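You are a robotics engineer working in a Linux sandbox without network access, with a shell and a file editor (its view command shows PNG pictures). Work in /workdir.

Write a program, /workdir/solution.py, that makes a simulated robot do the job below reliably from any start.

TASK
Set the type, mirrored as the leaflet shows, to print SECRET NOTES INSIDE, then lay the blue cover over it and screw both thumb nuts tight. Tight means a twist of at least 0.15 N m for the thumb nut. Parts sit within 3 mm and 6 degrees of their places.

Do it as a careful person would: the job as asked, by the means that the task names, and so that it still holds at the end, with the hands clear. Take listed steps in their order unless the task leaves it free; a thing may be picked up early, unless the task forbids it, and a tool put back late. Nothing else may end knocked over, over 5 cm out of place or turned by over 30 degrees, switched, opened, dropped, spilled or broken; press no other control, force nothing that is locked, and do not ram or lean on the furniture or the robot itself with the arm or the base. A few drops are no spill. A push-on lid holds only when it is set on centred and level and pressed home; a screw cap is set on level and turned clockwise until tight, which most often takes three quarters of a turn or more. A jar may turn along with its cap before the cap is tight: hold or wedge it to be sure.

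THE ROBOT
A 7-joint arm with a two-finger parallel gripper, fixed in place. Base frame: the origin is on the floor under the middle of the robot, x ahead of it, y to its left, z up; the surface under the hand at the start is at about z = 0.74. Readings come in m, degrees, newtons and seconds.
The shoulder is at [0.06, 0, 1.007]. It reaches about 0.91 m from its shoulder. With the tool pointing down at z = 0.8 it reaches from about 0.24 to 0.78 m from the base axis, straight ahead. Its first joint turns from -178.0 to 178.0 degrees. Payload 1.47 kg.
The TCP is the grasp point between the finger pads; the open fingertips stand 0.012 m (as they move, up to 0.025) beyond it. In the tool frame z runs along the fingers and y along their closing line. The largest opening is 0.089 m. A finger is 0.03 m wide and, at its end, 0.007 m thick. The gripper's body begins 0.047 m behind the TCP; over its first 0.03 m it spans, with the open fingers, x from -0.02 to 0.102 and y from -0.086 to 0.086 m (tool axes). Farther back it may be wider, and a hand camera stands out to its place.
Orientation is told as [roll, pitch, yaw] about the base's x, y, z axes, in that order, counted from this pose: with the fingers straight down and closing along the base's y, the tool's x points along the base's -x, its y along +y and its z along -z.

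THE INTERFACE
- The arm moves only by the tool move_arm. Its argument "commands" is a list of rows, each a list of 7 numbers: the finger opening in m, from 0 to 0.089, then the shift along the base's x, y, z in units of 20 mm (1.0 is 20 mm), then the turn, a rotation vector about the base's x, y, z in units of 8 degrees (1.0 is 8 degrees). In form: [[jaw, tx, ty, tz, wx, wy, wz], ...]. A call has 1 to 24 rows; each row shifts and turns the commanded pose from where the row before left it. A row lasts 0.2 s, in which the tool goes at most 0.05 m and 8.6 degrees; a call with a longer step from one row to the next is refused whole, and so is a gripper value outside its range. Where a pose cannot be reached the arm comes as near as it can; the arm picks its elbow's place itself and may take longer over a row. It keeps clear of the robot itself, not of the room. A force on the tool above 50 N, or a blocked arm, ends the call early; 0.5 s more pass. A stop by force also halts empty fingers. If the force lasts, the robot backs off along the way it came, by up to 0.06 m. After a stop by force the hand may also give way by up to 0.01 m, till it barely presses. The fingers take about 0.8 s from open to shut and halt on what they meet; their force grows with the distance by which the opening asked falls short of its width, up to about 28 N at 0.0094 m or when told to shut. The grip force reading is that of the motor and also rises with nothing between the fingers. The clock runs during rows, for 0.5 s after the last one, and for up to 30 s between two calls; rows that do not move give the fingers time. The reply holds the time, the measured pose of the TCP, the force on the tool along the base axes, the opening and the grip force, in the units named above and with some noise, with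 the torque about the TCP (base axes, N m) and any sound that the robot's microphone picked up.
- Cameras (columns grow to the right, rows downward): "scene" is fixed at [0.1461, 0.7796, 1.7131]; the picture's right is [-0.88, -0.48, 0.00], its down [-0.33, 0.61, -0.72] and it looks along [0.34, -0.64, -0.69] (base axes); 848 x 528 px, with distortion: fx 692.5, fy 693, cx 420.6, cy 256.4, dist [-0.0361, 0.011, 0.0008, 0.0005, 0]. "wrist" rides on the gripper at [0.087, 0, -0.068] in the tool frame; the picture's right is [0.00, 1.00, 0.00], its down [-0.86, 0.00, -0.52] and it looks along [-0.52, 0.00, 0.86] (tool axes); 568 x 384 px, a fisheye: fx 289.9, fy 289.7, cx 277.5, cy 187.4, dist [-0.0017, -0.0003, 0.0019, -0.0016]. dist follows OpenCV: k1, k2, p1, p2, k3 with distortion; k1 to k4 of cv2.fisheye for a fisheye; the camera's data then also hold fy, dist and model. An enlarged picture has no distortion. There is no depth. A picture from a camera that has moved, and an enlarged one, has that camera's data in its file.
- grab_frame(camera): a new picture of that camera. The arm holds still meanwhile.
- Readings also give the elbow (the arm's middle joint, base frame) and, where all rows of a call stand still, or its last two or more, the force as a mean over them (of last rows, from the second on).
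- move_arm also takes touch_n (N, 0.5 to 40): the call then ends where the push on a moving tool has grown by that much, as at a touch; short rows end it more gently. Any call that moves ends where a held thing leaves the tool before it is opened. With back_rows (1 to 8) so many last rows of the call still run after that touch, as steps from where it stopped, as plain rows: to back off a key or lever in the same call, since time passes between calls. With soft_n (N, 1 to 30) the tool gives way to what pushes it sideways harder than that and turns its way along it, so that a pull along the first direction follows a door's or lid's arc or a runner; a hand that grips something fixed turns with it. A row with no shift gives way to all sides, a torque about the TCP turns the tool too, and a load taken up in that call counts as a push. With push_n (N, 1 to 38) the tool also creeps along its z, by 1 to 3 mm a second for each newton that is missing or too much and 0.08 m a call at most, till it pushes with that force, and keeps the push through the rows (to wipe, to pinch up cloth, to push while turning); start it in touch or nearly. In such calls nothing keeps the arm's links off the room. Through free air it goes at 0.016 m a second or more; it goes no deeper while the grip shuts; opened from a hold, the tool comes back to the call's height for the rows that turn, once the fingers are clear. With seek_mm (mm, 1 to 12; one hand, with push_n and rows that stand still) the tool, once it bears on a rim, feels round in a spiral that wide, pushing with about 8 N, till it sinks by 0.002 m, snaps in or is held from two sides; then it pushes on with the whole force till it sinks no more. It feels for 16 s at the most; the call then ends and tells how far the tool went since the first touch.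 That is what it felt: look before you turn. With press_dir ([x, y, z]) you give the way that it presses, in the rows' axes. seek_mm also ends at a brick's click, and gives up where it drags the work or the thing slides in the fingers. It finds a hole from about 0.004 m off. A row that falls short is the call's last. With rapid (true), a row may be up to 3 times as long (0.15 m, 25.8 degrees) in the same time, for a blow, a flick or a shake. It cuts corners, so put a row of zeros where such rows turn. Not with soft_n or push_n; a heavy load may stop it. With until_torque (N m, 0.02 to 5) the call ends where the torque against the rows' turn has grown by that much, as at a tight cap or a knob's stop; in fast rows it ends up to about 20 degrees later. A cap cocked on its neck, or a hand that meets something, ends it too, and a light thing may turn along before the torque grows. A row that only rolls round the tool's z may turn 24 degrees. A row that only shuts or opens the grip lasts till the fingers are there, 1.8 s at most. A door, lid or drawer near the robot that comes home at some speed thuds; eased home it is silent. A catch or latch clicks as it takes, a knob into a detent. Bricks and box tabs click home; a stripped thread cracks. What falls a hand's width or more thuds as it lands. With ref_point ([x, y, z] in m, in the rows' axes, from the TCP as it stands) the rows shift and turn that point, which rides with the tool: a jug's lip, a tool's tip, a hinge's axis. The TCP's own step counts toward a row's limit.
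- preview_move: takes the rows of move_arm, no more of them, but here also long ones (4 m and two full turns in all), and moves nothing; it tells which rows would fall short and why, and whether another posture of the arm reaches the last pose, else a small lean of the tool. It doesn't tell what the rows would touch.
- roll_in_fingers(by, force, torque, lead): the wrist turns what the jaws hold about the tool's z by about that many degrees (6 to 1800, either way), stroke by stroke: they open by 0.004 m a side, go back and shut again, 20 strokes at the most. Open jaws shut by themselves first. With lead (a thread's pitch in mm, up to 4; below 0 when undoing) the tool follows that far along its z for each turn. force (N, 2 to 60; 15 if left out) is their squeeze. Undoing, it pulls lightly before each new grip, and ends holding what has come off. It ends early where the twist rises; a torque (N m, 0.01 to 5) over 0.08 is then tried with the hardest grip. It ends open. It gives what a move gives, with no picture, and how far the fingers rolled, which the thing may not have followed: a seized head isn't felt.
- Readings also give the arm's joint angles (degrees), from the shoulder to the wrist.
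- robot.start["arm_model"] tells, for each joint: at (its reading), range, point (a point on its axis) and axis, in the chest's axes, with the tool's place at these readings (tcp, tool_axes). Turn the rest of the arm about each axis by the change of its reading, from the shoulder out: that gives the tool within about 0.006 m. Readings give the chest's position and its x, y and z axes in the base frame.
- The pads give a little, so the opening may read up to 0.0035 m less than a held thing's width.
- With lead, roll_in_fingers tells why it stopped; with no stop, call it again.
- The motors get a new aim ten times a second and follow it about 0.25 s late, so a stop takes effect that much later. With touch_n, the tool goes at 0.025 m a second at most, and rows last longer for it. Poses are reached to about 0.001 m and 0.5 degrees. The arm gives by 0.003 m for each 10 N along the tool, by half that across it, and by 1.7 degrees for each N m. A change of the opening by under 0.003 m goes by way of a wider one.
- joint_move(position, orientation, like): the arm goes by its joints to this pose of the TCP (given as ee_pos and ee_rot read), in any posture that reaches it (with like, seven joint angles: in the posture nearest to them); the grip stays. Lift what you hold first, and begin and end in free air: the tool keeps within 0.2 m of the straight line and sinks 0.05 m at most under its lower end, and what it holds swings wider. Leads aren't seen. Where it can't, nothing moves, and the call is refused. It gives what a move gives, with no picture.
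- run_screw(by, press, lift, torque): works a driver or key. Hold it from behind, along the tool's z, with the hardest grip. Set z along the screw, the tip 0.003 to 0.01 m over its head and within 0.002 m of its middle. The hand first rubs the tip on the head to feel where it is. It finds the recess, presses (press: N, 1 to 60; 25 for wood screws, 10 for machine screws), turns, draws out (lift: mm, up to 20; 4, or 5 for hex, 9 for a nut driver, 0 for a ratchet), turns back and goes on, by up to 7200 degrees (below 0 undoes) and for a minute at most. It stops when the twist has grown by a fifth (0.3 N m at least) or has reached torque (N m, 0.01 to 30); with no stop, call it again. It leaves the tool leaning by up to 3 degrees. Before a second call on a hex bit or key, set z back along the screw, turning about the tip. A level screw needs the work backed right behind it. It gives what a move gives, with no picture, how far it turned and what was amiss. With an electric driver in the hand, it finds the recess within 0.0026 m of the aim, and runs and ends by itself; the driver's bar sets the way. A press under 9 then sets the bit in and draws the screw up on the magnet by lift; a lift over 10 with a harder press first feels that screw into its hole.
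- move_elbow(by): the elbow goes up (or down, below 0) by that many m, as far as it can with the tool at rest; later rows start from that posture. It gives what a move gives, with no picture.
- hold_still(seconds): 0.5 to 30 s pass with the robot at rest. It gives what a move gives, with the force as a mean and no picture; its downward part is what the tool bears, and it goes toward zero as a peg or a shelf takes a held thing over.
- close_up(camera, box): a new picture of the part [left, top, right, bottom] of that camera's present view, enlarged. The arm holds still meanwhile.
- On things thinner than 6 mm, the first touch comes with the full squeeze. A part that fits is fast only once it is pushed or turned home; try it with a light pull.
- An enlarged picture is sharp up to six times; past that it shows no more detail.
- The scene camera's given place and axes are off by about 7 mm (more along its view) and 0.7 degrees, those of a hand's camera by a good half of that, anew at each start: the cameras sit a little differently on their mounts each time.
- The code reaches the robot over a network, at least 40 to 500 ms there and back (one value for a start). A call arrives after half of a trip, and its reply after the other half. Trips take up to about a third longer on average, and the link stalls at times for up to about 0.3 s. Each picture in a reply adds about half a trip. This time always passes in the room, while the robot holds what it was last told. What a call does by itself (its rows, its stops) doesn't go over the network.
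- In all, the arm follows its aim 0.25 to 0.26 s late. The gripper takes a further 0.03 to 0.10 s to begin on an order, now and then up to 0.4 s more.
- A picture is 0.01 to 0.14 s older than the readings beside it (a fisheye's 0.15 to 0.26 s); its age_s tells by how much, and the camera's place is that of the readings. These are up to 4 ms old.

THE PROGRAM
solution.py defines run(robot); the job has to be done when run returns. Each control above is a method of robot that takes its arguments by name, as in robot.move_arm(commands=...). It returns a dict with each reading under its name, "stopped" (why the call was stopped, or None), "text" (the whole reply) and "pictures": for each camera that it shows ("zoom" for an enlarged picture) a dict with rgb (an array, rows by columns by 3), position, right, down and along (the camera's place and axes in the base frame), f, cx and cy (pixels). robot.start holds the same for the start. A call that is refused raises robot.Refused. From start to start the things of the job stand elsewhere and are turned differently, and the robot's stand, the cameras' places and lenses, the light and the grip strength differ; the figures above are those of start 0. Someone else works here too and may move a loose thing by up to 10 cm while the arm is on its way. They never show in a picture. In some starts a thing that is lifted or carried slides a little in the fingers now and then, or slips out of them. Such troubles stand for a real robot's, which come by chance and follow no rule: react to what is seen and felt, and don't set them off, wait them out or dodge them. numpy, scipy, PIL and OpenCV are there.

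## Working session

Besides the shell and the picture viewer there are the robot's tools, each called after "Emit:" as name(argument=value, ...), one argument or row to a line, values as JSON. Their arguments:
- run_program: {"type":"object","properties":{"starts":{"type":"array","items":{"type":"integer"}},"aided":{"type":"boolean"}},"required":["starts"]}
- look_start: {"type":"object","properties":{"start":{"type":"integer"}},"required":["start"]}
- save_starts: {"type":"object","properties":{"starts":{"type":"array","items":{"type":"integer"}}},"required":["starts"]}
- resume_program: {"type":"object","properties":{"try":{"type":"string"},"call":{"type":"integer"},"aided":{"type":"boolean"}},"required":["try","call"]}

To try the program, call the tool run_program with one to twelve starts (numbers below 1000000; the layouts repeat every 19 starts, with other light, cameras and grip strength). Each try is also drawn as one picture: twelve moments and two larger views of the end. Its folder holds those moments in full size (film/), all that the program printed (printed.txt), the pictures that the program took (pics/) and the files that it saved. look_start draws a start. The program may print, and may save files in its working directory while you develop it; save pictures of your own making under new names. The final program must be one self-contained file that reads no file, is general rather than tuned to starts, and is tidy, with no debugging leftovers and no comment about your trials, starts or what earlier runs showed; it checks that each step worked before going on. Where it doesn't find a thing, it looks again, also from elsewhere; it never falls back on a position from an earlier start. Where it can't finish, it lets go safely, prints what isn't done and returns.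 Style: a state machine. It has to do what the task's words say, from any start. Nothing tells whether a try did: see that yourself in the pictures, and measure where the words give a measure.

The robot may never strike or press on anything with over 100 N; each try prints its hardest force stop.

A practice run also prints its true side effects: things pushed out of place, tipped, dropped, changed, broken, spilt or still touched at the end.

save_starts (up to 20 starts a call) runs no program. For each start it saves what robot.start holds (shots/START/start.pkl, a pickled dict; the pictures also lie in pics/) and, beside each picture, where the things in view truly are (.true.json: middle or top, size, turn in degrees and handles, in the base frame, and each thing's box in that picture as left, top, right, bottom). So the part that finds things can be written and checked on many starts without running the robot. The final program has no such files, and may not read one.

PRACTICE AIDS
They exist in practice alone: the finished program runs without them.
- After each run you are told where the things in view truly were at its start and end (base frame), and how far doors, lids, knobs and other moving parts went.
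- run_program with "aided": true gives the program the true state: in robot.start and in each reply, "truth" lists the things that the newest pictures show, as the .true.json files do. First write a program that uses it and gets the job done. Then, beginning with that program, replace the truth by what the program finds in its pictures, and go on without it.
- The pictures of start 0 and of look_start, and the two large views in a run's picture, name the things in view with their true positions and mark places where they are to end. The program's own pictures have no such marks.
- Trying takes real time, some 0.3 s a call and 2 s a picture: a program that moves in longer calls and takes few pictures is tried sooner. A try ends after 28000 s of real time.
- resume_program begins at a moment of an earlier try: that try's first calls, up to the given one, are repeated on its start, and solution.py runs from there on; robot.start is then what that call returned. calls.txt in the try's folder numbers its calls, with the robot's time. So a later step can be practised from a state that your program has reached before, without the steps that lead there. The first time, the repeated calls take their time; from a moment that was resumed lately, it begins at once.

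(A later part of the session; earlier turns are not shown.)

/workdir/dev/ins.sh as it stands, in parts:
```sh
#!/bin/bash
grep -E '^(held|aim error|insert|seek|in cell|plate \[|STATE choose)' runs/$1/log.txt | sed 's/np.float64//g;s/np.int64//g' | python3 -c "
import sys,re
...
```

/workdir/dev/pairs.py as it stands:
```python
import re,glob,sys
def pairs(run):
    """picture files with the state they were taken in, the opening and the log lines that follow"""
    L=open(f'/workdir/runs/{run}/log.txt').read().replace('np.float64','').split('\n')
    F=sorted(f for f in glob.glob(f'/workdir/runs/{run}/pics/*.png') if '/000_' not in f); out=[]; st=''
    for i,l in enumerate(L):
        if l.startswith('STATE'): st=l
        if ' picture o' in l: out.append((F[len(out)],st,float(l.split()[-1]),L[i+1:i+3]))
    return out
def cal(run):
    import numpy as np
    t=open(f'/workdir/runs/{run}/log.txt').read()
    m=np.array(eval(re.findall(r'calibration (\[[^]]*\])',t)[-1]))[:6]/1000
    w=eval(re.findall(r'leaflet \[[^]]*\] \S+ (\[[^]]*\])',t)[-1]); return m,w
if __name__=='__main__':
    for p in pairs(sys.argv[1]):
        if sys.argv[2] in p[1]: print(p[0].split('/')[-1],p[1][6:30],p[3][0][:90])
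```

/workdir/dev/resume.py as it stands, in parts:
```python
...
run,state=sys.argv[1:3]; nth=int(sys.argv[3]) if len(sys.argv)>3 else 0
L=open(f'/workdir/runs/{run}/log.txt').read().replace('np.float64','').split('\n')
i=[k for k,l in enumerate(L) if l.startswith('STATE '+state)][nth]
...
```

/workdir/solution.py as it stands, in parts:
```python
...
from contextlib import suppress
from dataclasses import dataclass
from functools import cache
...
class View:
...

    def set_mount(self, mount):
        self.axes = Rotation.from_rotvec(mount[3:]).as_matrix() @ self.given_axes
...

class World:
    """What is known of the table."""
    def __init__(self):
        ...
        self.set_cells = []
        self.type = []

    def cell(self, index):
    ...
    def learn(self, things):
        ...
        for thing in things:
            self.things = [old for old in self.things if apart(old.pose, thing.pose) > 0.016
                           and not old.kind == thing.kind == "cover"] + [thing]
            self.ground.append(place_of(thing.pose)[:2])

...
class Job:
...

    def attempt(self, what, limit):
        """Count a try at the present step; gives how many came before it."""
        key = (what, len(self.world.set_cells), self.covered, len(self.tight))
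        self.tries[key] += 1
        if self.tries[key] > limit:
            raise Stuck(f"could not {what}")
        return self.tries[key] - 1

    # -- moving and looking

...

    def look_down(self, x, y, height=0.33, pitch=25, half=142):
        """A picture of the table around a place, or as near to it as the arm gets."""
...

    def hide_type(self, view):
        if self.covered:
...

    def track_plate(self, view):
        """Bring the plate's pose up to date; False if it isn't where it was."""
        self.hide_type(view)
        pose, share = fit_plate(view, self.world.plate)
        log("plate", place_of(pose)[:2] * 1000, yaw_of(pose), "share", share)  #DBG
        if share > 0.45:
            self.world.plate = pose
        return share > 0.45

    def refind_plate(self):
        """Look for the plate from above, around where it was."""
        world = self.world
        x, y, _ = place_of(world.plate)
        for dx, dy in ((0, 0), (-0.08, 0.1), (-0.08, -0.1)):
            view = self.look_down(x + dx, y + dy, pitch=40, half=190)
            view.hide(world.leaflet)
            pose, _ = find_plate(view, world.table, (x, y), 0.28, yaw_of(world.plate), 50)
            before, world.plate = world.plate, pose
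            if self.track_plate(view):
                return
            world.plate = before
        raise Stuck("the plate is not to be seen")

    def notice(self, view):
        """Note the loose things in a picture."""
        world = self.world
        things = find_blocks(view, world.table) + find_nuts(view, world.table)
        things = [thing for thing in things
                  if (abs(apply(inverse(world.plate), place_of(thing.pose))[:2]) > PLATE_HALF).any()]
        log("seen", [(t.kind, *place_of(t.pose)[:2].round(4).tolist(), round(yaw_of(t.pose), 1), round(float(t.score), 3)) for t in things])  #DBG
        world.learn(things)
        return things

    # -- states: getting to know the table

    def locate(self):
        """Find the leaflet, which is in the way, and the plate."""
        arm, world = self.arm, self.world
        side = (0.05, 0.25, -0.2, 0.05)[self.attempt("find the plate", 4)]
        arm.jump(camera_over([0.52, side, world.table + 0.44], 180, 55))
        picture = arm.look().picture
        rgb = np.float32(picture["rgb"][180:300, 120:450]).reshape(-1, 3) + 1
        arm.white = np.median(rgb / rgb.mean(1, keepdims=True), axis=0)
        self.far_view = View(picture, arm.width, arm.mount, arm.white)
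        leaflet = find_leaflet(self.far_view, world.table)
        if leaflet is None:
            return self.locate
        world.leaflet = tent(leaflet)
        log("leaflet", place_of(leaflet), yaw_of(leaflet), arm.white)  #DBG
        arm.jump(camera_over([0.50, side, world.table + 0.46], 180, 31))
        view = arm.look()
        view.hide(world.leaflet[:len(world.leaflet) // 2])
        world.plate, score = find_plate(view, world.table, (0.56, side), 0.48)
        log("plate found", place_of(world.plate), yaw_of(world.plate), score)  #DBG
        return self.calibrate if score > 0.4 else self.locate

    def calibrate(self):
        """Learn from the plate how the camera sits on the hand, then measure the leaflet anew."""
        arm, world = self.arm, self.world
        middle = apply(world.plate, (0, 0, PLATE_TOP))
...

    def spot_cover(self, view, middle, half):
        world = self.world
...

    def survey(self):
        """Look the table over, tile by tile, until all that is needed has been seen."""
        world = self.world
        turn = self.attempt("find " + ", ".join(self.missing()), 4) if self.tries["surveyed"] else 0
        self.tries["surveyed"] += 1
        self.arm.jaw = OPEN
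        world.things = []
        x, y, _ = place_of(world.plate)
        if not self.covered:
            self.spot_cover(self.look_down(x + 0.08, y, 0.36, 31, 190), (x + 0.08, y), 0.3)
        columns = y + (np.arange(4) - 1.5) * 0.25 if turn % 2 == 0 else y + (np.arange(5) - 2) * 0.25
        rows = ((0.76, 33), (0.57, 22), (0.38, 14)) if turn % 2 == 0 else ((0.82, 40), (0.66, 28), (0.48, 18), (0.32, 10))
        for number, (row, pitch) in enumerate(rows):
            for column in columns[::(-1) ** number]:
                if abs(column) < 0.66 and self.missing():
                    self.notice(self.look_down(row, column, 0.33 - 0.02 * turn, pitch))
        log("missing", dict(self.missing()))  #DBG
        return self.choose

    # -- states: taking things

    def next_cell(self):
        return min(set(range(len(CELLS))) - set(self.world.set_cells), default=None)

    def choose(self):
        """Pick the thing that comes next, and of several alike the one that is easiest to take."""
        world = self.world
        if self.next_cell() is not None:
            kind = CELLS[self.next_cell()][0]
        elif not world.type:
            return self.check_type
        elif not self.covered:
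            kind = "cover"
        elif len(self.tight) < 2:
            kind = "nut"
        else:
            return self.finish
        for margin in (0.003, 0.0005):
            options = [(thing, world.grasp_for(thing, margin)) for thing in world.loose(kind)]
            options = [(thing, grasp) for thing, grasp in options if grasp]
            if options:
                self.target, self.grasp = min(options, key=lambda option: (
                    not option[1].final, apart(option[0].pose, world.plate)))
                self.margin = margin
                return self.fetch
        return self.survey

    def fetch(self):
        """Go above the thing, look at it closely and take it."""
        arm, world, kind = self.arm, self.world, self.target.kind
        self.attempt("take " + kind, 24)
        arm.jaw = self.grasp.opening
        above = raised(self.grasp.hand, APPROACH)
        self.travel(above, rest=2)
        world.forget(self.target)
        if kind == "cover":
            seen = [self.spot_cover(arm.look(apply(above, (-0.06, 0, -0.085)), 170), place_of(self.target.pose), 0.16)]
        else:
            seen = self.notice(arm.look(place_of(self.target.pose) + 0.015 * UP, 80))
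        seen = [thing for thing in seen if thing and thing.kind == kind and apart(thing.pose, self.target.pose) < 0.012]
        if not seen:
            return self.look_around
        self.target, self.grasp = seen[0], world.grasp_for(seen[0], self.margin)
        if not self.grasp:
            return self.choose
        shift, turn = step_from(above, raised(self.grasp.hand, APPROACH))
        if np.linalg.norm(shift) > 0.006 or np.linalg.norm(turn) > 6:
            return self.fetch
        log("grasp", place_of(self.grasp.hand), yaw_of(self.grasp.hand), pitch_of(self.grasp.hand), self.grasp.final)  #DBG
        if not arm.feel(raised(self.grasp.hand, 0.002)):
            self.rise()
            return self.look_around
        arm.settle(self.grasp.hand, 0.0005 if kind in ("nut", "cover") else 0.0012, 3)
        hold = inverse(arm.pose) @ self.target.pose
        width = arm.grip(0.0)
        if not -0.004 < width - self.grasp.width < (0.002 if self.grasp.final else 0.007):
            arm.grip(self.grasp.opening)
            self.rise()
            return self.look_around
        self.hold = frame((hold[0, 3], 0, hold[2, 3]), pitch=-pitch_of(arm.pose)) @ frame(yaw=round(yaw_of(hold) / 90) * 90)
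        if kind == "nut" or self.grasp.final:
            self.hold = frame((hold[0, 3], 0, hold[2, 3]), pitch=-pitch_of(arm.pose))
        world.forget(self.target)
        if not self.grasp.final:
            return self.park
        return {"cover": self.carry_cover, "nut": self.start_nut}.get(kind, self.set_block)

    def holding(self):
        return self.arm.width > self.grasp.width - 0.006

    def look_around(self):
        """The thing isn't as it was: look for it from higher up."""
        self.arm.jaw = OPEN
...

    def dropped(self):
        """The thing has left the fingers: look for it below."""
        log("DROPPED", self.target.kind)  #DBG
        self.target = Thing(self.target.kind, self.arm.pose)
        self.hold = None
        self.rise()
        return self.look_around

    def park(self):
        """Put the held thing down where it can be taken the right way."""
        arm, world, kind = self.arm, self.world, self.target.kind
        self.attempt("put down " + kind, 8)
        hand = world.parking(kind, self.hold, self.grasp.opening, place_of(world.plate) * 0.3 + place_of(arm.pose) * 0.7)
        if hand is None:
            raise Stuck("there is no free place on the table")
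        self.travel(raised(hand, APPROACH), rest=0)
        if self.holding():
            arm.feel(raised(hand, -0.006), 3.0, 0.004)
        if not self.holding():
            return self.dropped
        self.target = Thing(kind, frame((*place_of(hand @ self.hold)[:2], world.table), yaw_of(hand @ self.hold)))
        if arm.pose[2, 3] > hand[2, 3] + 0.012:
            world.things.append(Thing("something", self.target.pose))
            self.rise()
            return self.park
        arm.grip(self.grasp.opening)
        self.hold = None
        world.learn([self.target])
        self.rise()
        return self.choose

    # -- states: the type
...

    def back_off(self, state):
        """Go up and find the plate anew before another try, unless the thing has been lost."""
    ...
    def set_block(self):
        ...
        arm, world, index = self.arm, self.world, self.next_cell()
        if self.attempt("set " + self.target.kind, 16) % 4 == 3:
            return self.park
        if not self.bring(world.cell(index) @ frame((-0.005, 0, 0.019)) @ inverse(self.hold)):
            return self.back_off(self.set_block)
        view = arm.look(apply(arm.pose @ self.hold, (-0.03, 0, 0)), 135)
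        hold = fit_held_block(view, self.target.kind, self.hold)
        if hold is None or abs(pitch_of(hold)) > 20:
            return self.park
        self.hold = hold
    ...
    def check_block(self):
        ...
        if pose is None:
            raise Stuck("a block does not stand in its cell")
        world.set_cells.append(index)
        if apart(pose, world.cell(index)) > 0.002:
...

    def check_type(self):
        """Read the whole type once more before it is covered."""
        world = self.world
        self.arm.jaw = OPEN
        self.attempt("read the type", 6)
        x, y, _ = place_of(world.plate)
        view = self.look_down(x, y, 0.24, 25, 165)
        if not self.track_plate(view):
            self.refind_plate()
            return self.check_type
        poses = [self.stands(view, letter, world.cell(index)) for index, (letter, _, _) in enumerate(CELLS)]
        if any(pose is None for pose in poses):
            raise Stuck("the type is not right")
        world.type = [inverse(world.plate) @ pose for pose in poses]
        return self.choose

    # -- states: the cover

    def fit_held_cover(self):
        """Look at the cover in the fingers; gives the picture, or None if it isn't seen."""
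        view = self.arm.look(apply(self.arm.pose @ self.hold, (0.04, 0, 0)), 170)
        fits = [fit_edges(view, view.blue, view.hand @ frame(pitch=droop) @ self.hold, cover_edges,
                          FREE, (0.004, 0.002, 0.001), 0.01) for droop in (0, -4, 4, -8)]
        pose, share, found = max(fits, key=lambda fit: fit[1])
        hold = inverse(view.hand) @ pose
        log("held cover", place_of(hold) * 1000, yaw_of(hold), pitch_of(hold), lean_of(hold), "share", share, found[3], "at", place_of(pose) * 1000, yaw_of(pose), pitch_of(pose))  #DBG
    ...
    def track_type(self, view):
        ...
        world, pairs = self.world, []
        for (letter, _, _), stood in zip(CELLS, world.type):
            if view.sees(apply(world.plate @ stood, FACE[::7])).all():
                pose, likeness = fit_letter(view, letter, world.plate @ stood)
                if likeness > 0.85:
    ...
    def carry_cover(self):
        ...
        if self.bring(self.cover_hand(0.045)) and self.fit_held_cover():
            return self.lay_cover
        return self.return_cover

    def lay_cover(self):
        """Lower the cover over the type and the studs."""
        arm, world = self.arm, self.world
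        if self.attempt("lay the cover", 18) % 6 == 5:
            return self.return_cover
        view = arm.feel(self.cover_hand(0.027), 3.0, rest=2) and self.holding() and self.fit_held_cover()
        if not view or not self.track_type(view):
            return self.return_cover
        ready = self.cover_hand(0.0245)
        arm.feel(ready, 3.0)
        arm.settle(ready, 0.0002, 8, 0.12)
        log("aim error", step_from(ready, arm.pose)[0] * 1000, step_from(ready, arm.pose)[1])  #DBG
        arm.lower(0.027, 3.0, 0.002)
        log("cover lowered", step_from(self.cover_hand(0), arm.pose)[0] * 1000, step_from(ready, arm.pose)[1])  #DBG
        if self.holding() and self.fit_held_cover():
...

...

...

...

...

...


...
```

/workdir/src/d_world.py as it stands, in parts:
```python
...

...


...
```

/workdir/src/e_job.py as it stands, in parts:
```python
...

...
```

```bash
cd /workdir && python3 - <<'E'
import re
def sub(p,a,b):
    s=open(p).read(); assert s.count(a)==1,(p,a,s.count(a)); open(p,'w').write(s.replace(a,b))
def method(p,name,new):
    """replace a method by new text"""
    s=open(p).read(); m=re.search(r'^    def '+name+r'\(.*?(?=^    def |^    # -- |^\S|\Z)',s,re.S|re.M); assert m,name
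    open(p,'w').write(s[:m.start()]+(new.strip('\n')+'\n\n' if new else '')+s[m.end():])
open('dev/ed.py','w').write('''import re
def sub(p,a,b):
    s=open(p).read(); assert s.count(a)==1,(p,a,s.count(a)); open(p,'w').write(s.replace(a,b))
def method(p,name,new):
    s=open(p).read(); m=re.search(r'^    def '+name+r'\\(.*?(?=^    def |^    # -- |^\\S|\\Z)',s,re.S|re.M); assert m,name
    tail=re.search(r'\\n*$',m.group(0)).group(0)
    open(p,'w').write(s[:m.start()]+(new.strip('\\n')+tail if new else '')+s[m.end():])
def func(p,name,new):
    s=open(p).read(); m=re.search(r'^def '+name+r'\\(.*?(?=^\\S|\\Z)',s,re.S|re.M); assert m,name
    open(p,'w').write(s[:m.start()]+(new.strip('\\n')+'\\n\\n\\n' if new else '')+s[m.end():])
A,B,C,D,E,F=['/workdir/src/'+x+'.py' for x in 'a_base b_vision c_arm d_world e_job f_rest'.split()]
''')
A,B,C,D,E,F=['src/'+x+'.py' for x in 'a_base b_vision c_arm d_world e_job f_rest'.split()]
sub(D,"        self.type = []\n","        self.type = {}\n")
sub(D,'''            self.things = [old for old in self.things if apart(old.pose, thing.pose) > 0.016
                           and not old.kind == thing.kind == "cover"] + [thing]
''','''            self.things = [old for old in self.things if not is_same(old, thing)] + [thing]
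''')
sub(D,'''class World:''','''def is_same(old, new):
    if "cover" in (old.kind, new.kind) or old.kind in STRAY_PARTS:
        return old.kind == new.kind == "cover"
    return apart(old.pose, new.pose) < 0.016


class World:''')
sub(E,"        self.unsure = False\n","        self.margin, self.width, self.misses, self.unsure = 0.0, 0.0, 0, False\n")
method(E,'attempt','''
    def attempt(self, what, limit):
        """Count a try at the present step; gives how many came before it."""
        key = (what, len(self.world.set_cells), self.world.covered, len(self.world.tight))
        self.tries[key] += 1
        if self.tries[key] > limit:
            raise Stuck(f"could not {what}")
        return self.tries[key] - 1
''')
method(E,'look_down','''
    def look_down(self, x, y, height=0.33, pitch=25, half=142, aside=(0.0, 0.0)):
        """A picture of the table around a place, from above it or as near as the arm gets."""
        world = self.world
        pose = camera_over([x + aside[0] + 0.004 * (20 - pitch), y + aside[1], world.table + height], 180, pitch)
        outward = place_of(pose) * [1, 1, 0]
        pose = shifted(pose, max(0, 0.28 / np.linalg.norm(outward) - 1) * outward)
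        while (not reachable(pose) or gap(pose, OPEN, world.leaflet) < 0.03) and np.hypot(*pose[:2, 3]) > 0.35:
            pose = shifted(pose, -0.02 * outward)
        self.travel(pose, rest=2)
        return self.arm.look((x, y, world.table + 0.02), half)
''')
method(E,'hide_type','''
    def hide_type(self, view, above=PLATE_TOP):
        """Mark what the set type covers, as far as it stands above that height."""
        for index in self.world.set_cells:
            points = block_corners(np.eye(4))
            points[:, 2] = points[:, 2].clip(above - CELL_FLOOR)
            view.hide(apply(self.world.cell(index), points[0 if above == PLATE_TOP else 8:]))
''')
method(E,'track_plate','''
    def track_plate(self, view):
        """Bring the plate's pose up to date; False if it isn't where it was."""
        world, view = self.world, view.copy()
        self.hide_type(view)
        covers = [cover.pose for cover in world.loose("cover")] + [raised(world.plate, COVER_SEAT)] * world.covered
        for cover, half in itertools.product(covers, (COVER_BODY, COVER_TAB)):
            view.hide(apply(cover, slab(np.add(half, 0.001), 0, COVER_THICK, 1)))
        pose, share = fit_plate(view, world.plate)
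        log("plate", place_of(pose)[:2] * 1000, yaw_of(pose), "share", share)  #DBG
        if share > 0.45:
            world.plate = pose
        return share > 0.45
''')
sub(B,'''    def set_mount(self''','''    def copy(self):
        twin = copy(self)
        twin.clear = self.clear.copy()
        return twin

    def set_mount(self''')
sub(A,"from dataclasses","from copy import copy\nfrom dataclasses")
method(E,'refind_plate','''
    def refind_plate(self):
        """Look for the plate from above, around where it was; gives the picture."""
        world = self.world
        before = world.plate
        x, y, _ = place_of(before)
        for aside in ((0, 0), (-0.05, 0.12), (-0.05, -0.12)):
            view = self.look_down(x, y, pitch=40, half=190, aside=aside)
            view.hide(world.leaflet)
            for pose in (before, find_plate(view, world.table, (x, y), 0.28, yaw_of(before), 50)[0]):
                world.plate = pose
                if self.track_plate(view):
                    return view
            world.plate = before
        raise Stuck("the plate is not to be seen")
''')
method(E,'notice','''
    def notice(self, view):
        """Note the blocks and nuts that stand on the table in a picture."""
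        world = self.world
        things = [thing for thing in find_blocks(view, world.table) + find_nuts(view, world.table)
                  if world.is_bare(thing.pose)]
        log("seen", [(t.kind, *place_of(t.pose)[:2].round(4).tolist(), round(yaw_of(t.pose), 1), round(float(t.score), 3)) for t in things])  #DBG
        world.learn(things)
        return things

    def suspect(self, views):
        """Note the patches of wood or brass in these pictures that nothing known explains."""
        world = self.world
        for view in views:
            for blob in find_blobs(view, world.unexplained(view)[0], world.table + 0.015):
                if world.within_work([blob], 0.2)[0] and all(
                        np.linalg.norm(blob - other) > 0.025 for other in world.blobs + world.foreign):
                    world.blobs.append(blob)
        log("blobs", np.array(world.blobs))  #DBG

    def spot_cover(self, view, middle, half, heights=(COVER_REST, 0.0, 0.025, 0.04)):
        """Find the cover in a picture, lying at about one of these heights over the table."""
        world, view, fits = self.world, view.copy(), []
        self.hide_type(view, NUT_SEAT)
        for height in heights:
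            pose, score = find_cover(view, world.table + height, middle, half)
            pose, share, found = fit_edges(view, view.blue, pose, cover_edges, FREE, (0.005, 0.003, 0.0015), 0.01)
            log("cover", place_of(pose), yaw_of(pose), lean_of(pose), "score", score, share, found[3])  #DBG
            if score > 0.2 and share > 0.5 and found[3] > 50:
                fits.append(Thing("cover", pose, share))
        cover = max(fits, key=lambda fit: fit.score, default=None)
        if cover:
            world.learn([cover])
            world.rest = cover.pose if world.rest is None else world.rest
        return cover
''')
s=open(E).read(); i=s.index('    def spot_cover(self, view, middle, half):'); j=s.index('    def survey'); open(E,'w').write(s[:i]+s[j:])
method(E,'survey','''
    def survey(self):
        """Look the table over, tile by tile, until all that is needed has been seen."""
        world = self.world
        turn = self.attempt("find and reach all that is needed", 5)
        self.arm.jaw = OPEN
        world.things, world.foreign, views = [], [], []
        x, y, _ = place_of(world.plate)
        if not world.covered:
            self.spot_cover(self.look_down(x + 0.08, y, 0.36, 31, 190), (x + 0.08, y), 0.35)
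        if turn or world.set_cells:
            views.append(self.refind_plate())
        rows = (((0.76, 33), (0.57, 22), (0.38, 14)), ((0.82, 40), (0.66, 28), (0.48, 18), (0.32, 10)))[turn % 2]
        columns = y + 0.25 * (np.arange(len(rows) + 1) - len(rows) / 2)
        for number, (row, pitch) in enumerate(rows):
            for column in columns[::(-1) ** number]:
                if abs(column) < 0.66 and self.missing():
                    views.append(self.look_down(row, column, 0.33 - 0.015 * turn, pitch))
                    self.notice(views[-1])
        log("missing", dict(self.missing()))  #DBG
        if self.missing():
            self.suspect(views)
        return self.choose

    def look_around(self):
        """Something is amiss: look at the plate, and around the place where the thing was last."""
        world = self.world
        self.arm.jaw, self.hold, self.unsure = OPEN, None, False
        x, y, _ = place_of(self.target.pose)
        side = (-1) ** self.attempt("find the " + self.target.kind + " again", 24)
        views = [self.look_down(x, y, half=175, aside=(0.0, 0.1 * side))]
        if self.target.kind == "cover":
            self.spot_cover(views[0], (x, y), 0.35)
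        views.append(self.refind_plate())
        for view in views:
            self.notice(view)
        self.suspect(views)
        return self.choose

    def examine(self):
        """Look at an unexplained patch from three sides and find out what lies there, and how."""
        world = self.world
        self.attempt("tell what lies about", 40)
        self.arm.jaw = OPEN
        blob, views = world.blobs.pop(0), []
        for aside in ((-0.03, 0.09), (0.07, 0.0), (-0.03, -0.09)):
            views.append(self.look_down(*blob[:2], 0.22, 25, 80, aside))
            self.notice(views[-1])
        stray = fit_stray([(view, *world.unexplained(view)) for view in views], blob)
        if stray is None or stray.score < 0.8:
            world.foreign += [blob] * (stray is not None)
            return self.choose
        log("stray", stray.kind, place_of(stray.pose), stray.pose[:3, 2].round(2), stray.pose[:3, 0].round(2), stray.score)  #DBG
        if (stray.kind == "stray nut" and world.covered and abs(stray.pose[2, 2]) > 0.97
                and apart(stray.pose, self.next_stud()) < 0.004):
            self.target, self.width, world.blobs = stray, 2 * NUT_RADIUS, []
            self.travel(self.nut_hand(NUT_GRIP + 0.03))
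            return self.turn_nut
        world.things.append(stray)
        world.blobs = [other for other in world.blobs if np.linalg.norm(other - place_of(stray.pose)) > 0.03]
        return self.choose
''')
method(E,'choose','''
    def choose(self):
        """Pick the thing that comes next, and of several alike the one that is easiest to take."""
        world = self.world
        if world.blobs:
            return self.examine
        if self.plan([thing for thing in world.things if thing.kind in STRAY_PARTS]):
            return self.fetch
        if self.next_cell() is not None:
            kind = CELLS[self.next_cell()][0]
        elif len(world.type) < len(CELLS):
            return self.check_type
        elif not world.covered:
            kind = "cover"
        elif len(world.tight) < 2:
            kind = "nut"
        else:
            return self.finish
        if self.plan(world.loose(kind)):
            return self.fetch
        if kind != "cover" and world.loose(kind):
            world.loose(kind)[0].kind = "stray nut" if kind == "nut" else "stray block"
            return self.choose
        return self.survey

    def plan(self, things):
        """Make one of these things the target; False if there is no way to take any."""
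        for self.margin in (0.003, 0.0005):
            options = [(thing, self.world.grasp_for(thing, self.margin, 2 * self.misses)) for thing in things]
            options = [(thing, grasp) for thing, grasp in options if grasp]
            if options:
                self.target, self.grasp = min(options, key=lambda option: (
                    not option[1].final, apart(option[0].pose, self.world.plate)))
                return True
        return False
''')
method(E,'fetch','''
    def fetch(self):
        """Go above the thing and look at it closely."""
        arm, world, kind = self.arm, self.world, self.target.kind
        self.attempt("take the " + kind, 24)
        arm.jaw = self.grasp.opening
        above = raised(self.grasp.hand, APPROACH)
        self.travel(above, rest=2)
        if kind in STRAY_PARTS:
            return self.take
        world.forget(self.target)
        place = place_of(self.target.pose)
        if kind == "cover":
            view = arm.look(apply(above, (-0.06, 0, -0.085)), 170)
            seen = [self.spot_cover(view, place, 0.16, [place[2] - world.table])]
        else:
            seen = self.notice(arm.look(place + 0.015 * UP, 80))
        seen = [thing for thing in seen if thing and thing.kind == kind and apart(thing.pose, self.target.pose) < 0.012]
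        if not seen:
            return self.look_around
        if not self.plan(seen):
            return self.choose
        shift, turn = step_from(above, raised(self.grasp.hand, APPROACH))
        return self.fetch if np.linalg.norm(shift) > 0.006 or np.linalg.norm(turn) > 6 else self.take

    def take(self):
        """Go down to the thing and shut the fingers on it."""
        arm, kind, grasp = self.arm, self.target.kind, self.grasp
        log("grasp", place_of(grasp.hand), yaw_of(grasp.hand), pitch_of(grasp.hand), grasp.final, grasp.release, grasp.width, grasp.opening)  #DBG
        self.world.forget(self.target)
        self.width = 0.0
        if arm.feel(raised(grasp.hand, 0.002)):
            arm.settle(grasp.hand, 0.0012 if kind in GLYPHS else 0.0005, 3)
            hold = inverse(arm.pose) @ self.target.pose
            self.width = arm.grip(0.0)
        exact = grasp.final and kind not in STRAY_PARTS
        if not (-0.004 < self.width - grasp.width < 0.002 if exact else abs(self.width - grasp.width) < 0.009):
            self.misses += 1
            arm.grip(grasp.opening)
            self.rise()
            return self.look_around
        self.misses = 0
        self.hold = frame((hold[0, 3], 0, hold[2, 3]), pitch=-pitch_of(arm.pose))
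        if exact:
            return {"cover": self.carry_cover, "nut": self.start_nut}.get(kind, self.set_block)
        if kind in STRAY_PARTS:
            self.hold = grasp.hold
        elif kind in GLYPHS:
            self.hold = self.hold @ frame(yaw=round(yaw_of(hold) / 90) * 90)
        return self.park
''')
method(E,'holding','''
    def holding(self):
        return self.arm.width > 0.6 * self.width
''')
s=open(E).read(); i=s.index('''    def look_around(self):
        """The thing isn't'''); j=s.index('    def dropped'); open(E,'w').write(s[:i]+s[j:])
method(E,'dropped','''
    def dropped(self):
        """The thing has left the fingers: look for it below."""
        log("DROPPED", self.target.kind)  #DBG
        self.target = Thing(self.target.kind, self.arm.pose)
        self.hold = None
        self.rise()
        return self.check_cover if self.target.kind == "cover" else self.look_around

    def put_back(self):
        """The held thing can't go to its place now: put it down, and then look at the work."""
        if self.holding():
            self.rise()
        if not self.holding():
            return self.dropped
        self.unsure = True
        return self.return_cover if self.target.kind == "cover" else self.park

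    def set_down(self, hand):
        """Carry the held thing there and lower it until it bears; False if it stopped too high."""
        arm = self.arm
        there = self.travel(raised(hand, APPROACH), rest=0)
        if there and self.holding() and arm.feel(raised(hand, 0.004), 3.0) and self.holding():
            arm.lower(0.012, 3.0, 0.0015)
        return self.holding() and arm.pose[2, 3] < hand[2, 3] + 0.015 and apart(arm.pose, hand) < 0.01
''')
method(E,'park','''
    def park(self):
        """Put the held thing down where it can be taken the right way."""
        arm, world, kind = self.arm, self.world, self.target.kind
        self.attempt("put down the " + kind, 12)
        pitch = pitch_of(arm.aim) if self.grasp.release is None else self.grasp.release
        hand = world.parking(kind, self.hold, pitch, self.width + 0.014, 0.3 * place_of(world.plate) + 0.7 * place_of(arm.pose))
        if hand is None:
            raise Stuck("there is no free place on the table")
        log("parking", place_of(hand), twist_of(hand), pitch_of(hand), lean_of(hand @ self.hold))  #DBG
        self.target = Thing(kind, hand @ self.hold)
        if not self.set_down(hand):
            world.things.append(Thing("something", self.target.pose))
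            return self.put_back
        arm.grip(self.width + 0.014)
        self.hold = None
        self.rise()
        if kind in STRAY_PARTS:
            self.unsure |= not self.notice(self.look_down(*self.target.pose[:2, 3], 0.22, 25, 45))
        else:
            world.learn([Thing(kind, level(self.target.pose, world.table))])
        return self.look_around if self.unsure else self.choose
''')
method(E,'back_off','')
s=open(E).read()
s=s.replace("return self.back_off(self.set_block)","return self.put_back").replace('''16) % 4 == 3:
            return self.park''','''16) % 4 == 3:
            return self.put_back''').replace('''abs(pitch_of(hold)) > 20:
            return self.park''','''abs(pitch_of(hold)) > 20:
            return self.put_back''').replace('''            raise Stuck("a block does not stand in its cell")
''','''            return self.look_around
''').replace('self.attempt("set " +','self.attempt("set the " +')
open(E,'w').write(s)
method(E,'check_type','''
    def check_type(self):
        """Read the whole type before it is covered. A wrong block has to come out again, and so
        have those after it in its line, which leave the fingers no room."""
        world = self.world
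        self.arm.jaw = OPEN
        turn = self.attempt("read the type", 12) % 3
        x, y, _ = place_of(world.plate)
        view = self.look_down(x, y, 0.24, 25, 165, ((0, 0), (-0.03, 0.04), (0.02, -0.04))[turn])
        if not self.track_plate(view):
            self.refind_plate()
            return self.check_type
        for index, (letter, _, _) in enumerate(CELLS):
            pose = self.stands(view, letter, world.cell(index))
            if pose is not None:
                world.type[index] = inverse(world.plate) @ pose
        wrong = [index for index in world.set_cells if index not in world.type]
        if not wrong or turn < 2:
            return self.choose
        after = [index for index in world.type if any(other < index and CELLS[other][2] == CELLS[index][2] for other in wrong)]
        world.things += [Thing("stray block", world.cell(index)) for index in after]
        world.set_cells, world.type = list(set(world.type) - set(after)), {}
        self.target = Thing("stray block", world.cell(wrong[0]))
        return self.look_around
''')

sub(F,"        for (letter, _, _), stood in zip(CELLS, world.type):","        for index, stood in world.type.items():")
sub(F,"fit_letter(view, letter, world.plate @ stood)","fit_letter(view, CELLS[index][0], world.plate @ stood)")
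sub(F,'''            return self.lay_cover
        return self.return_cover
''','''            return self.lay_cover
        return self.put_back
''')
method(F,'lay_cover','''
    def lay_cover(self):
        """Lower the cover over the type and the studs, until it or the fingertips bear."""
        arm = self.arm
        if self.attempt("lay the cover", 24) % 6 == 5:
            return self.put_back
        view = arm.feel(self.cover_hand(0.029), 3.0, rest=2) and self.holding() and self.fit_held_cover()
        if not view or not self.track_type(view):
            return self.put_back
        ready = self.cover_hand(0.025)
        if arm.feel(ready, 3.0):
            arm.settle(ready, 0.0003, 5, 0.15)
            log("aim error", step_from(ready, arm.pose)[0] * 1000, step_from(ready, arm.pose)[1])  #DBG
            arm.lower(0.027, 3.0, 0.002)
        log("cover lowered", step_from(self.cover_hand(0), arm.pose)[0] * 1000, step_from(ready, arm.pose)[1])  #DBG
        if not self.holding():
            return self.dropped
        if arm.pose[2, 3] > self.cover_hand(0.011)[2, 3]:
            arm.feel(raised(arm.aim, ready[2, 3] + 0.004 - arm.aim[2, 3]), 10.0)
            return self.lay_cover
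        arm.grip(self.grasp.opening)
        self.hold = None
        self.rise()
        return self.check_cover
''')
method(F,'return_cover','''
    def return_cover(self):
        """Put the cover back on its rest; the type is then read anew."""
        arm, world = self.arm, self.world
        self.attempt("put the cover back", 4)
        hands = [level(world.rest, world.table + COVER_REST) @ frame(yaw=yaw) @ inverse(self.hold) for yaw in (0, 180)]
        hand = min(hands, key=lambda hand: (not reachable(hand), abs(twist_of(hand) - twist_of(arm.pose))))
        if not self.set_down(hand):
            return self.put_back
        self.target, world.type = Thing("cover", hand @ self.hold), {}
        arm.grip(self.grasp.opening)
        self.hold = None
        self.rise()
        return self.look_around
''')
method(F,'check_cover','''
    def check_cover(self):
        """See whether the cover lies flat on the plate; if not, it is a loose thing again."""
        world = self.world
        self.arm.jaw = OPEN
        x, y, _ = place_of(world.plate)
        view = self.look_down(x, y, 0.26, 25, 190)
        cover = self.spot_cover(view, (x, y), 0.25, (COVER_SEAT, 0.0, 0.028, 0.04))
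        if not cover:
            return self.look_around
        self.track_plate(view)
        off = inverse(raised(world.plate, COVER_SEAT)) @ cover.pose
        log("cover on", place_of(off) * 1000, yaw_of(off), lean_of(off), cover.score)  #DBG
        if np.linalg.norm(place_of(off)) < 0.004 and lean_of(off) < 2:
            world.forget(cover)
            world.covered = True
        return self.choose
''')
s=open(F).read(); open(F,'w').write(s.replace("return self.back_off(self.start_nut)","return self.put_back"))
sub(F,'''        self.attempt("set a nut on its stud", 12)
''','''        if self.attempt("set a nut on its stud", 16) % 4 == 3:
            return self.put_back
''')
method(F,'give_up','''
    def give_up(self, reason):
        """Put down what is held, take the hand away and tell what is left undone."""
        arm, world = self.arm, self.world
        with suppress(Stuck, arm.robot.Refused):
            if self.hold is not None and self.holding():
                self.tries.clear()
                self.rise()
                (self.return_cover if self.target.kind == "cover" else self.park)()
        with suppress(arm.robot.Refused):
            if self.hold is not None and self.holding():
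                arm.lower(arm.pose[2, 3] - world.table, 3.0, 0.005)
            arm.grip(min(OPEN, arm.width + 0.008))
            self.rise()
        undone = {f"{len(CELLS) - len(world.set_cells)} blocks are not set": self.next_cell() is not None,
                  "the cover is not on": not world.covered,
                  f"{2 - len(world.tight)} thumb nuts are not tight": len(world.tight) < 2}
        print(f"Stopped: {reason}. Not done: " + ", ".join(text for text in undone if undone[text]) + ".")
''')
E
cat > dev/x5.py <<'E'

# dev: scatter things on purpose
def _scatter():
    def wrap_state(name, first):
        orig=getattr(Job,name); done=set()
        def state(self):
            w,arm=self.world,self.arm
            key=(len(w.set_cells),w.covered,len(w.tight))
            if key in done or len(w.set_cells)<first: return orig(self)
            done.add(key)
            rng=np.random.default_rng(int(abs(w.plate[1,3])*1e6)+len(done)+len(name)*100)
            if name=='set_block' and rng.random()<0.25: return orig(self)
            if name=='carry_cover':
                goal=shifted(self.cover_hand(0.045),(rng.uniform(0,0.08),rng.uniform(-0.02,0.02),0))
            else:
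                s=rng.uniform(0.15,1.1); end=w.cell(self.next_cell()) if name=='set_block' else self.next_stud()
                p=place_of(arm.pose)*(1-s)+place_of(end)*s+np.r_[rng.normal(0,0.012,2),0]; p[2]=w.table+CARRY+rng.uniform(0,0.02)
                goal=frame(p,yaw_of(arm.pose),rng.choice([0,0,12,20,28]))
            self.travel(goal,rest=0)
            log("SCATTER",name,place_of(arm.pose),pitch_of(arm.pose))
            arm.jaw=0.06; arm.send([(rng.normal(0,0.008,3)*[1,1,0],np.zeros(3))]*3); arm.grip(0.0)
            return self.dropped
        state.__name__=name; setattr(Job,name,state)
    wrap_state('set_block',2); wrap_state('carry_cover',0); wrap_state('start_nut',0)
_scatter()
E
dev/build.sh dev/x5.py; python3 -m pyflakes solution.py 2>&1 | head; cat > dev/t41.py <<'E'
import sys; sys.path.insert(0,'dev')
from off import *; from pairs import *
w=World(); w.plate=frame((0.52,0.08,0.74),-90); w.ground=[np.array(p) for p in ((0.38,-0.2),(0.75,-0.2),(0.75,0.4),(0.38,0.4))]; w.set_cells=[0,1,2,3]
for name,pose in (('lying',frame((0.6,-0.1,0.7494),40,94.5)),('lyingy',frame((0.45,0.3,0.7514),10,0,94.5)),('far',frame((0.78,0.3,0.7494),130,94.5)),('plate',frame((0.536,0.035,0.7665),70,0,-94.5)),('rim',frame((0.543,0.129,0.755),-50)),('upside',frame((0.6,-0.1,0.7714),40,180)),('cell',w.cell(4)),('nut',frame((0.6,-0.1,0.7535),40,90)),('nutflat',frame((0.52,0.08,0.755),40,0))):
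    th=Thing('stray nut' if 'nut' in name else 'stray block',pose); t=time.time()
    g=w.grasp_for(th) or w.grasp_for(th,0.0005); t1=time.time()-t
    if not g: print(name,None,t1); continue
    h=w.parking(th.kind,g.hold,g.release,g.width+0.014,place_of(pose))
    print(name,place_of(g.hand).round(3),'tw',round(twist_of(g.hand)),'p',round(pitch_of(g.hand)),'rel',g.release,g.final,round(g.width,4),round(g.opening,4),'|',h is not None and (place_of(h).round(3),round(twist_of(h)),round(lean_of(h@g.hold))),round(t1,1),round(time.time()-t-t1,1))
E
python3 dev/t41.py
```

```text
built
python3.13: No module named pyflakes
lying [ 0.617 -0.086  0.77 ] tw 229 p -15 rel 66 True 0.0228 0.0388 | (array([ 0.596, -0.124,  0.767]), 272, 13) 0.3 0.4
lyingy [0.455 0.273 0.771] tw 65 p -25 rel 66 True 0.0188 0.0348 | (array([0.437, 0.316, 0.768]), 88, 4) 0.3 0.4
far [0.761 0.304 0.771] tw 197 p 25 rel 25 False 0.0324 0.0484 | (array([0.744, 0.29 , 0.772]), 226, 90) 0.3 2.8
plate [0.515 0.043 0.791] tw 335 p -15 rel 66 True 0.0188 0.0348 | (array([0.631, 0.006, 0.768]), 272, 13) 0.3 0.5
rim [0.543 0.129 0.782] tw 295 p 0 rel 0 True 0.0228 0.0388 | (array([0.63 , 0.135, 0.767]), 180, 0) 0.4 0.4
upside [ 0.6   -0.1    0.767] tw 50 p 0 rel 0 False 0.0228 0.0388 | (array([ 0.6  , -0.105,  0.767]), 180, 180) 0.6 5.2
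cell [0.557 0.113 0.787] tw 257 p 0 rel 0 True 0.0194 0.0354 | (array([0.63 , 0.12 , 0.779]), 180, 0) 0.5 0.4
nut [ 0.594 -0.105  0.77 ] tw 51 p -15 rel 58 True 0.027 0.043 | (array([ 0.598, -0.117,  0.768]), 271, 163) 0.4 2.3
nutflat [0.52  0.08  0.782] tw 335 p 0 rel 0 True 0.027 0.043 | (array([0.405, 0.075, 0.767]), 180, 0) 1.5 1.3
```

```bash
cd /workdir && python3 - <<'E'
import sys; sys.path.insert(0,'dev')
from ed import *
func(D,'release_for','''
def release_for(kind, hold, pitch):
    """The pitch at which to put down a stray thing, and the quarter turns that it then still
    lacks to stand."""
    lean = np.degrees(np.arctan2(hold[0, 2], hold[2, 2]))
    period, slack = (180, 40) if kind == "stray nut" else (360, 22)
    if abs(hold[1, 2]) > 0.5:
        return pitch, 1
    for rest in (0, 94, -94):
        for release in sorted(range(-28, 67, 2), key=lambda r: abs(wrap(lean + r - rest, period))):
            if abs(wrap(lean + release - rest, period)) > slack:
                break
            hand = frame(pitch=release)
            if lowest(hand, hand_corners(0.03)) > lowest(hand @ hold, solid_of(kind)) + 0.002:
                return release, abs(rest) // 94
    return pitch, 2
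''')
sub(D,'''            release, stands = release_for(stray.kind, hold, pitch)
            cost = (3 * (not stands) + 4''','''            release, turns = release_for(stray.kind, hold, pitch)
            stands = turns == 0
            cost = (3 * turns + 4''')
E
cat > dev/t42.py <<'E'
import sys; sys.path.insert(0,'dev')
from off import *; from pairs import *
run='021_start6'; m,wh=cal(run)
w=World(); w.plate=frame((0.570,-0.120,0.74),-90); w.set_cells=list(range(6)); w.ground=[np.array(p) for p in ((0.38,-0.5),(0.75,-0.5),(0.75,0.2),(0.38,0.2))]
w.leaflet=tent(frame((0.85,-0.12,0.74),-90))
vs=[view(f'runs/{run}/pics/{n}_zoom.png',0.089,m,wh) for n in (247,273)]
pose,sc=find_cover(vs[0],0.752,(0.7,-0.12),0.2); pose,sh,_=fit_edges(vs[0],vs[0].blue,pose,cover_edges,FREE,(0.005,0.003,0.0015),0.01); print(place_of(pose),sc,sh)
w.rest=pose; w.learn([Thing('cover',pose)])
for v in vs: w.learn(find_blocks(v,0.74)+find_nuts(v,0.74))
ev=[(v,*w.unexplained(v)) for v in vs]; ims=[]
for v,warm,care in ev:
    print(np.round(find_blobs(v,warm,0.755),3).tolist())
    im=v.picture['rgb'].copy(); im[~care]=im[~care]//3; im[warm>0.5]=(255,0,255); ims.append(im)
t=time.time(); s=fit_stray(ev,np.array([0.605,-0.36,0.755])); print(s.kind,apply(s.pose,(0,0,0.0157)),s.pose[:3,2],s.pose[:3,0],s.score,time.time()-t)
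sheet(ims,2)
E
python3 dev/t42.py
```

```text
[ 0.70340382 -0.1262482   0.74892416] 0.51624817 0.6424870466321243
[[0.606, -0.362, 0.755]]
[[0.608, -0.362, 0.755], [0.654, -0.306, 0.755], [0.574, -0.166, 0.755]]
stray fits [('b', 0.962, 132), ('b', 0.975, 85), ('b', 0.989, 87), ('b', 0.95, 96), ('b', 0.985, 86), ('b', 0.946, 96), ('b', 0.962, 132), ('b', 0.95, 94), ('n', 0.915, 53), ('n', 0.915, 127)]
stray block [ 0.60919158 -0.36411119  0.74542921] [ 0.84485946 -0.53169872  0.05923652] [-0.02714433 -0.15318531 -0.9878246 ] 0.9891760097053081 3.733201742172241
```

View /workdir/dev/m.png

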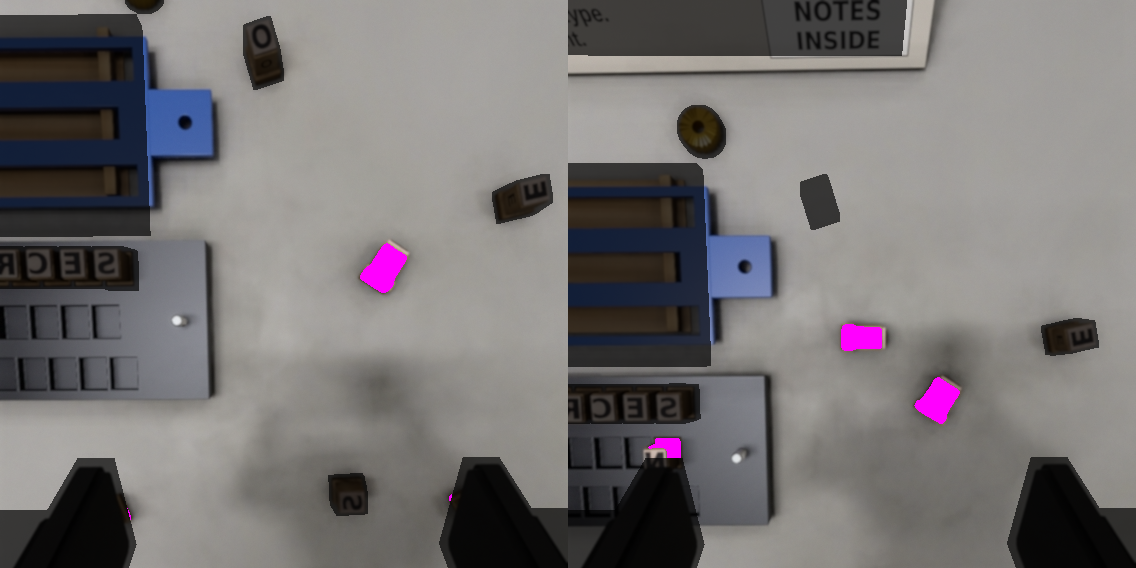

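```bash
cd /workdir && dev/build.sh dev/x5.py
```

```text
built
```

Emit:
run_program(
  starts=[1,2],
)

```text
start 1: the program ran to its end; ended at 1464 s after 684 calls; force stops 0; side effects: none; picture: runs/022_start1/film.png
truly, at the start (base frame, m): type block middle [0.404, 0.146, 0.756], turned 100.0 degrees; type block middle [0.438, -0.154, 0.756], turned -156.0 degrees; type block middle [0.759, 0.241, 0.756], turned 105.0 degrees; type block middle [0.548, -0.144, 0.756], turned -85.0 degrees; type block middle [0.594, -0.118, 0.756], turned -54.0 degrees; type block middle [0.543, 0.409, 0.756], turned -39.0 degrees; type block middle [0.377, -0.135, 0.756], turned -151.0 degrees; type block middle [0.655, -0.111, 0.756], turned -17.0 degrees; type block middle [0.496, 0.365, 0.756], turned -31.0 degrees; type block middle [0.768, 0.296, 0.756], turned -72.0 degrees; type block middle [0.766, -0.167, 0.756], turned 56.0 degrees; type block middle [0.402, -0.072, 0.756], turned -94.0 degrees; type block middle [0.741, -0.089, 0.756], turned 2.0 degrees; type block middle [0.433, 0.251, 0.756], turned -111.0 degrees; type block middle [0.65, 0.432, 0.756], turned -128.0 degrees; type block middle [0.429, 0.194, 0.756], turned 41.0 degrees
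truly, at the end (base frame, m): type block middle [0.607, 0.025, 0.764], turned -90.0 degrees; type block middle [0.438, -0.154, 0.756], turned -156.0 degrees; type block middle [0.607, 0.069, 0.764], turned -90.0 degrees; type block middle [0.607, 0.091, 0.764], turned -90.0 degrees; type block middle [0.607, 0.113, 0.764], turned -90.0 degrees; type block middle [0.607, 0.135, 0.764], turned -90.0 degrees; type block middle [0.377, -0.135, 0.756], turned -151.0 degrees; type block middle [0.57, 0.058, 0.764], turned 90.0 degrees; type block middle [0.608, 0.194, 0.772], turned -36.0 degrees; type block middle [0.768, 0.296, 0.756], turned -72.0 degrees; type block middle [0.766, -0.167, 0.756], turned 56.0 degrees; type block middle [0.402, -0.072, 0.756], turned -94.0 degrees; type block middle [0.57, 0.036, 0.764], turned -90.0 degrees; type block middle [0.433, 0.251, 0.756], turned -111.0 degrees; type block middle [0.65, 0.432, 0.756], turned -128.0 degrees; type block middle [0.429, 0.194, 0.756], turned 41.0 degrees
Stopped: could not take the T. Not done: 9 blocks are not set, the cover is not on, 2 thumb nuts are not tight.

start 2: the program crashed; ended at 1946 s after 1036 calls; force stops 0; side effects: wj nut is still touched; picture: runs/022_start2/film.png
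truly, at the start (base frame, m): type block middle [0.435, -0.256, 0.756], turned -33.0 degrees; type block middle [0.745, 0.042, 0.756], turned 71.0 degrees; type block middle [0.362, 0.422, 0.756], turned -45.0 degrees; type block middle [0.383, 0.039, 0.756], turned 155.0 degrees; type block middle [0.744, -0.01, 0.756], turned -126.0 degrees; type block middle [0.51, 0.283, 0.756], turned -49.0 degrees; type block middle [0.718, -0.11, 0.756], turned -131.0 degrees; type block middle [0.689, -0.21, 0.756], turned 9.0 degrees; type block middle [0.405, 0.181, 0.756], turned 130.0 degrees; type block middle [0.382, 0.278, 0.756], turned 163.0 degrees; type block middle [0.548, -0.091, 0.756], turned 88.0 degrees; type block middle [0.591, 0.236, 0.756], turned -61.0 degrees; type block middle [0.353, 0.088, 0.756], turned 165.0 degrees; type block middle [0.631, 0.439, 0.756], turned -58.0 degrees; type block middle [0.733, 0.25, 0.756], turned -171.0 degrees; type block middle [0.356, 0.215, 0.756], turned -3.0 degrees
truly, at the end (base frame, m): type block middle [0.52, 0.123, 0.764], turned -90.0 degrees; type block middle [0.52, 0.101, 0.764], turned -90.0 degrees; type block middle [0.557, 0.068, 0.764], turned -90.0 degrees; type block middle [0.557, 0.09, 0.764], turned -90.0 degrees; type block middle [0.557, 0.046, 0.764], turned -90.0 degrees; type block middle [0.52, 0.079, 0.764], turned -91.0 degrees; type block middle [0.52, 0.035, 0.764], turned 90.0 degrees; type block middle [0.52, 0.057, 0.764], turned -90.0 degrees; type block middle [0.557, 0.134, 0.764], turned -90.0 degrees; type block middle [0.557, 0.112, 0.764], turned -90.0 degrees; type block middle [0.557, 0.025, 0.764], turned -90.0 degrees; type block middle [0.483, 0.024, 0.764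], turned -90.0 degrees; type block middle [0.483, 0.047, 0.764], turned -90.0 degrees; type block middle [0.483, 0.068, 0.764], turned -90.0 degrees; type block middle [0.483, 0.091, 0.764], turned 90.0 degrees; type block middle [0.483, 0.112, 0.764], turned -90.0 degrees
Traceback (most recent call last):
  File "solution.py", line 1980, in run
    Job(robot).run()
    ~~~~~~~~~~~~~~^^
  File "solution.py", line 1270, in run
    state = state()
  File "solution.py", line 1934, in turn_nut
    return self.turn_nut if free else self.world.tighten_nut
                                      ^^^^^^^^^^^^^^^^^^^^^^
AttributeError: 'World' object has no attribute 'tighten_nut'
```

```bash
cd /workdir; sed -i 's/self.world.tighten_nut/self.tighten_nut/' src/f_rest.py; cat > dev/st.py <<'E'
"""state sequence per step, with chosen log lines: st.py run [regex] [first] [last]"""
import sys,re
L=open(f'/workdir/runs/{sys.argv[1]}/log.txt').read().replace('np.float64','').replace('np.int64','').split('\n')
rx=sys.argv[2] if len(sys.argv)>2 else 'SCATTER|DROPPED|stray (b|s)|parking'
short=dict(choose='',fetch='f',take='t',set_block='s',check_block='CB\n',look_around='LA',examine='EX',dropped='',park='pk',survey='SURVEY',put_back='PB',turn_nut='n')
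out=''
for l in L:
    if l.startswith('STATE'):
        n=l.split()[1]; out+=short.get(n,n)+' ' if short.get(n,n) else ''
    elif rx and re.match(rx,l): out+='{'+re.sub(r'(\.\d{3})\d+',r'\1',l).replace('stray stray','').replace(', ',',')+'} '
rows=out.split('\n'); a=int(sys.argv[3]) if len(sys.argv)>3 else 0; b=int(sys.argv[4]) if len(sys.argv)>4 else 99
for i,r in list(enumerate(rows))[a:b]: print(i,r[:1500])
E
python3 dev/st.py 022_start1 'stray s|SCATTER'; python3 dev/st.py 022_start2 'stray s' 0 17
```

```text
0 locate calibrate SURVEY f t s CB
1  f t s CB
2  f t pk f t s CB
3  f t s {SCATTER set_block [0.569,-0.035,0.841] 0.0} LA EX { block [0.561,-0.057,0.751] [-1.0,0.04,-0.07] [-0.04,-1.0,0.01] 0.939} f t pk LA EX { block [0.512,-0.088,0.750] [0.98,-0.19,-0.05] [0.19,0.98,-0.01] 0.962} f t pk f t s CB
4  f t s {SCATTER set_block [0.599,0.051,0.836] 12.2} LA EX { block [0.560,0.041,0.765] [-0.93,0.35,-0.06] [0.05,-0.03,-1.0] 0.939} f t pk f t s CB
5  f t s {SCATTER set_block [0.603,0.195,0.851] -0.1} LA f t s CB
6  f t s {SCATTER set_block [0.650,-0.001,0.838] 12.2} LA EX { block [0.667,-0.076,0.747] [0.97,0.26,-0.01] [-0.01,-0.02,-1.0] 0.967} f t pk f t s CB
7  f t s CB
8  f LA f LA f LA f LA f LA f LA f LA f LA f LA f LA f LA f LA f LA f LA f LA f LA f LA f LA f LA f LA f LA f LA f LA f LA f 
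0 locate calibrate SURVEY f t LA f t pk f t s CB
1  f t s CB
2  f t s CB
3  f t s LA EX { block [0.463,0.045,0.769] [0.94,-0.0,-0.34] [-0.32,0.33,-0.89] 0.989} f t pk f t s CB
4  f t s LA f t s CB
5  f t s CB
6  f t s LA f t s CB
7  f t s LA f t s CB
8  f t s LA EX { block [0.544,0.477,0.747] [-0.66,-0.75,0.01] [-0.04,0.02,-1.0] 0.931} f t pk LA EX { block [0.527,0.355,0.746] [-0.14,-0.99,0.05] [0.06,-0.06,-1.0] 0.926} f t pk f t s CB
9  f f t pk f t s CB
10  f t pk f t s CB
11  f t s LA EX { block [0.585,0.176,0.766] [0.41,-0.62,-0.67] [0.47,-0.49,0.73] 0.988} f t pk LA EX { block [0.520,0.268,0.748] [0.44,-0.9,-0.04] [0.0,-0.04,1.0] 0.972} f t pk f t s CB
12  f f t pk f t s LA EX { block [0.429,0.046,0.747] [-0.94,0.35,-0.02] [-0.0,-0.05,-1.0] 0.958} f t pk f t s CB
13  f t pk f t s CB
14  f t pk f f t s LA EX { block [0.530,0.122,0.776] [0.79,-0.01,0.61] [0.01,1.0,0.0] 0.990} f t pk f t s CB
15  f t s CB
16  f t pk f t s LA f t pk f t s CB
```

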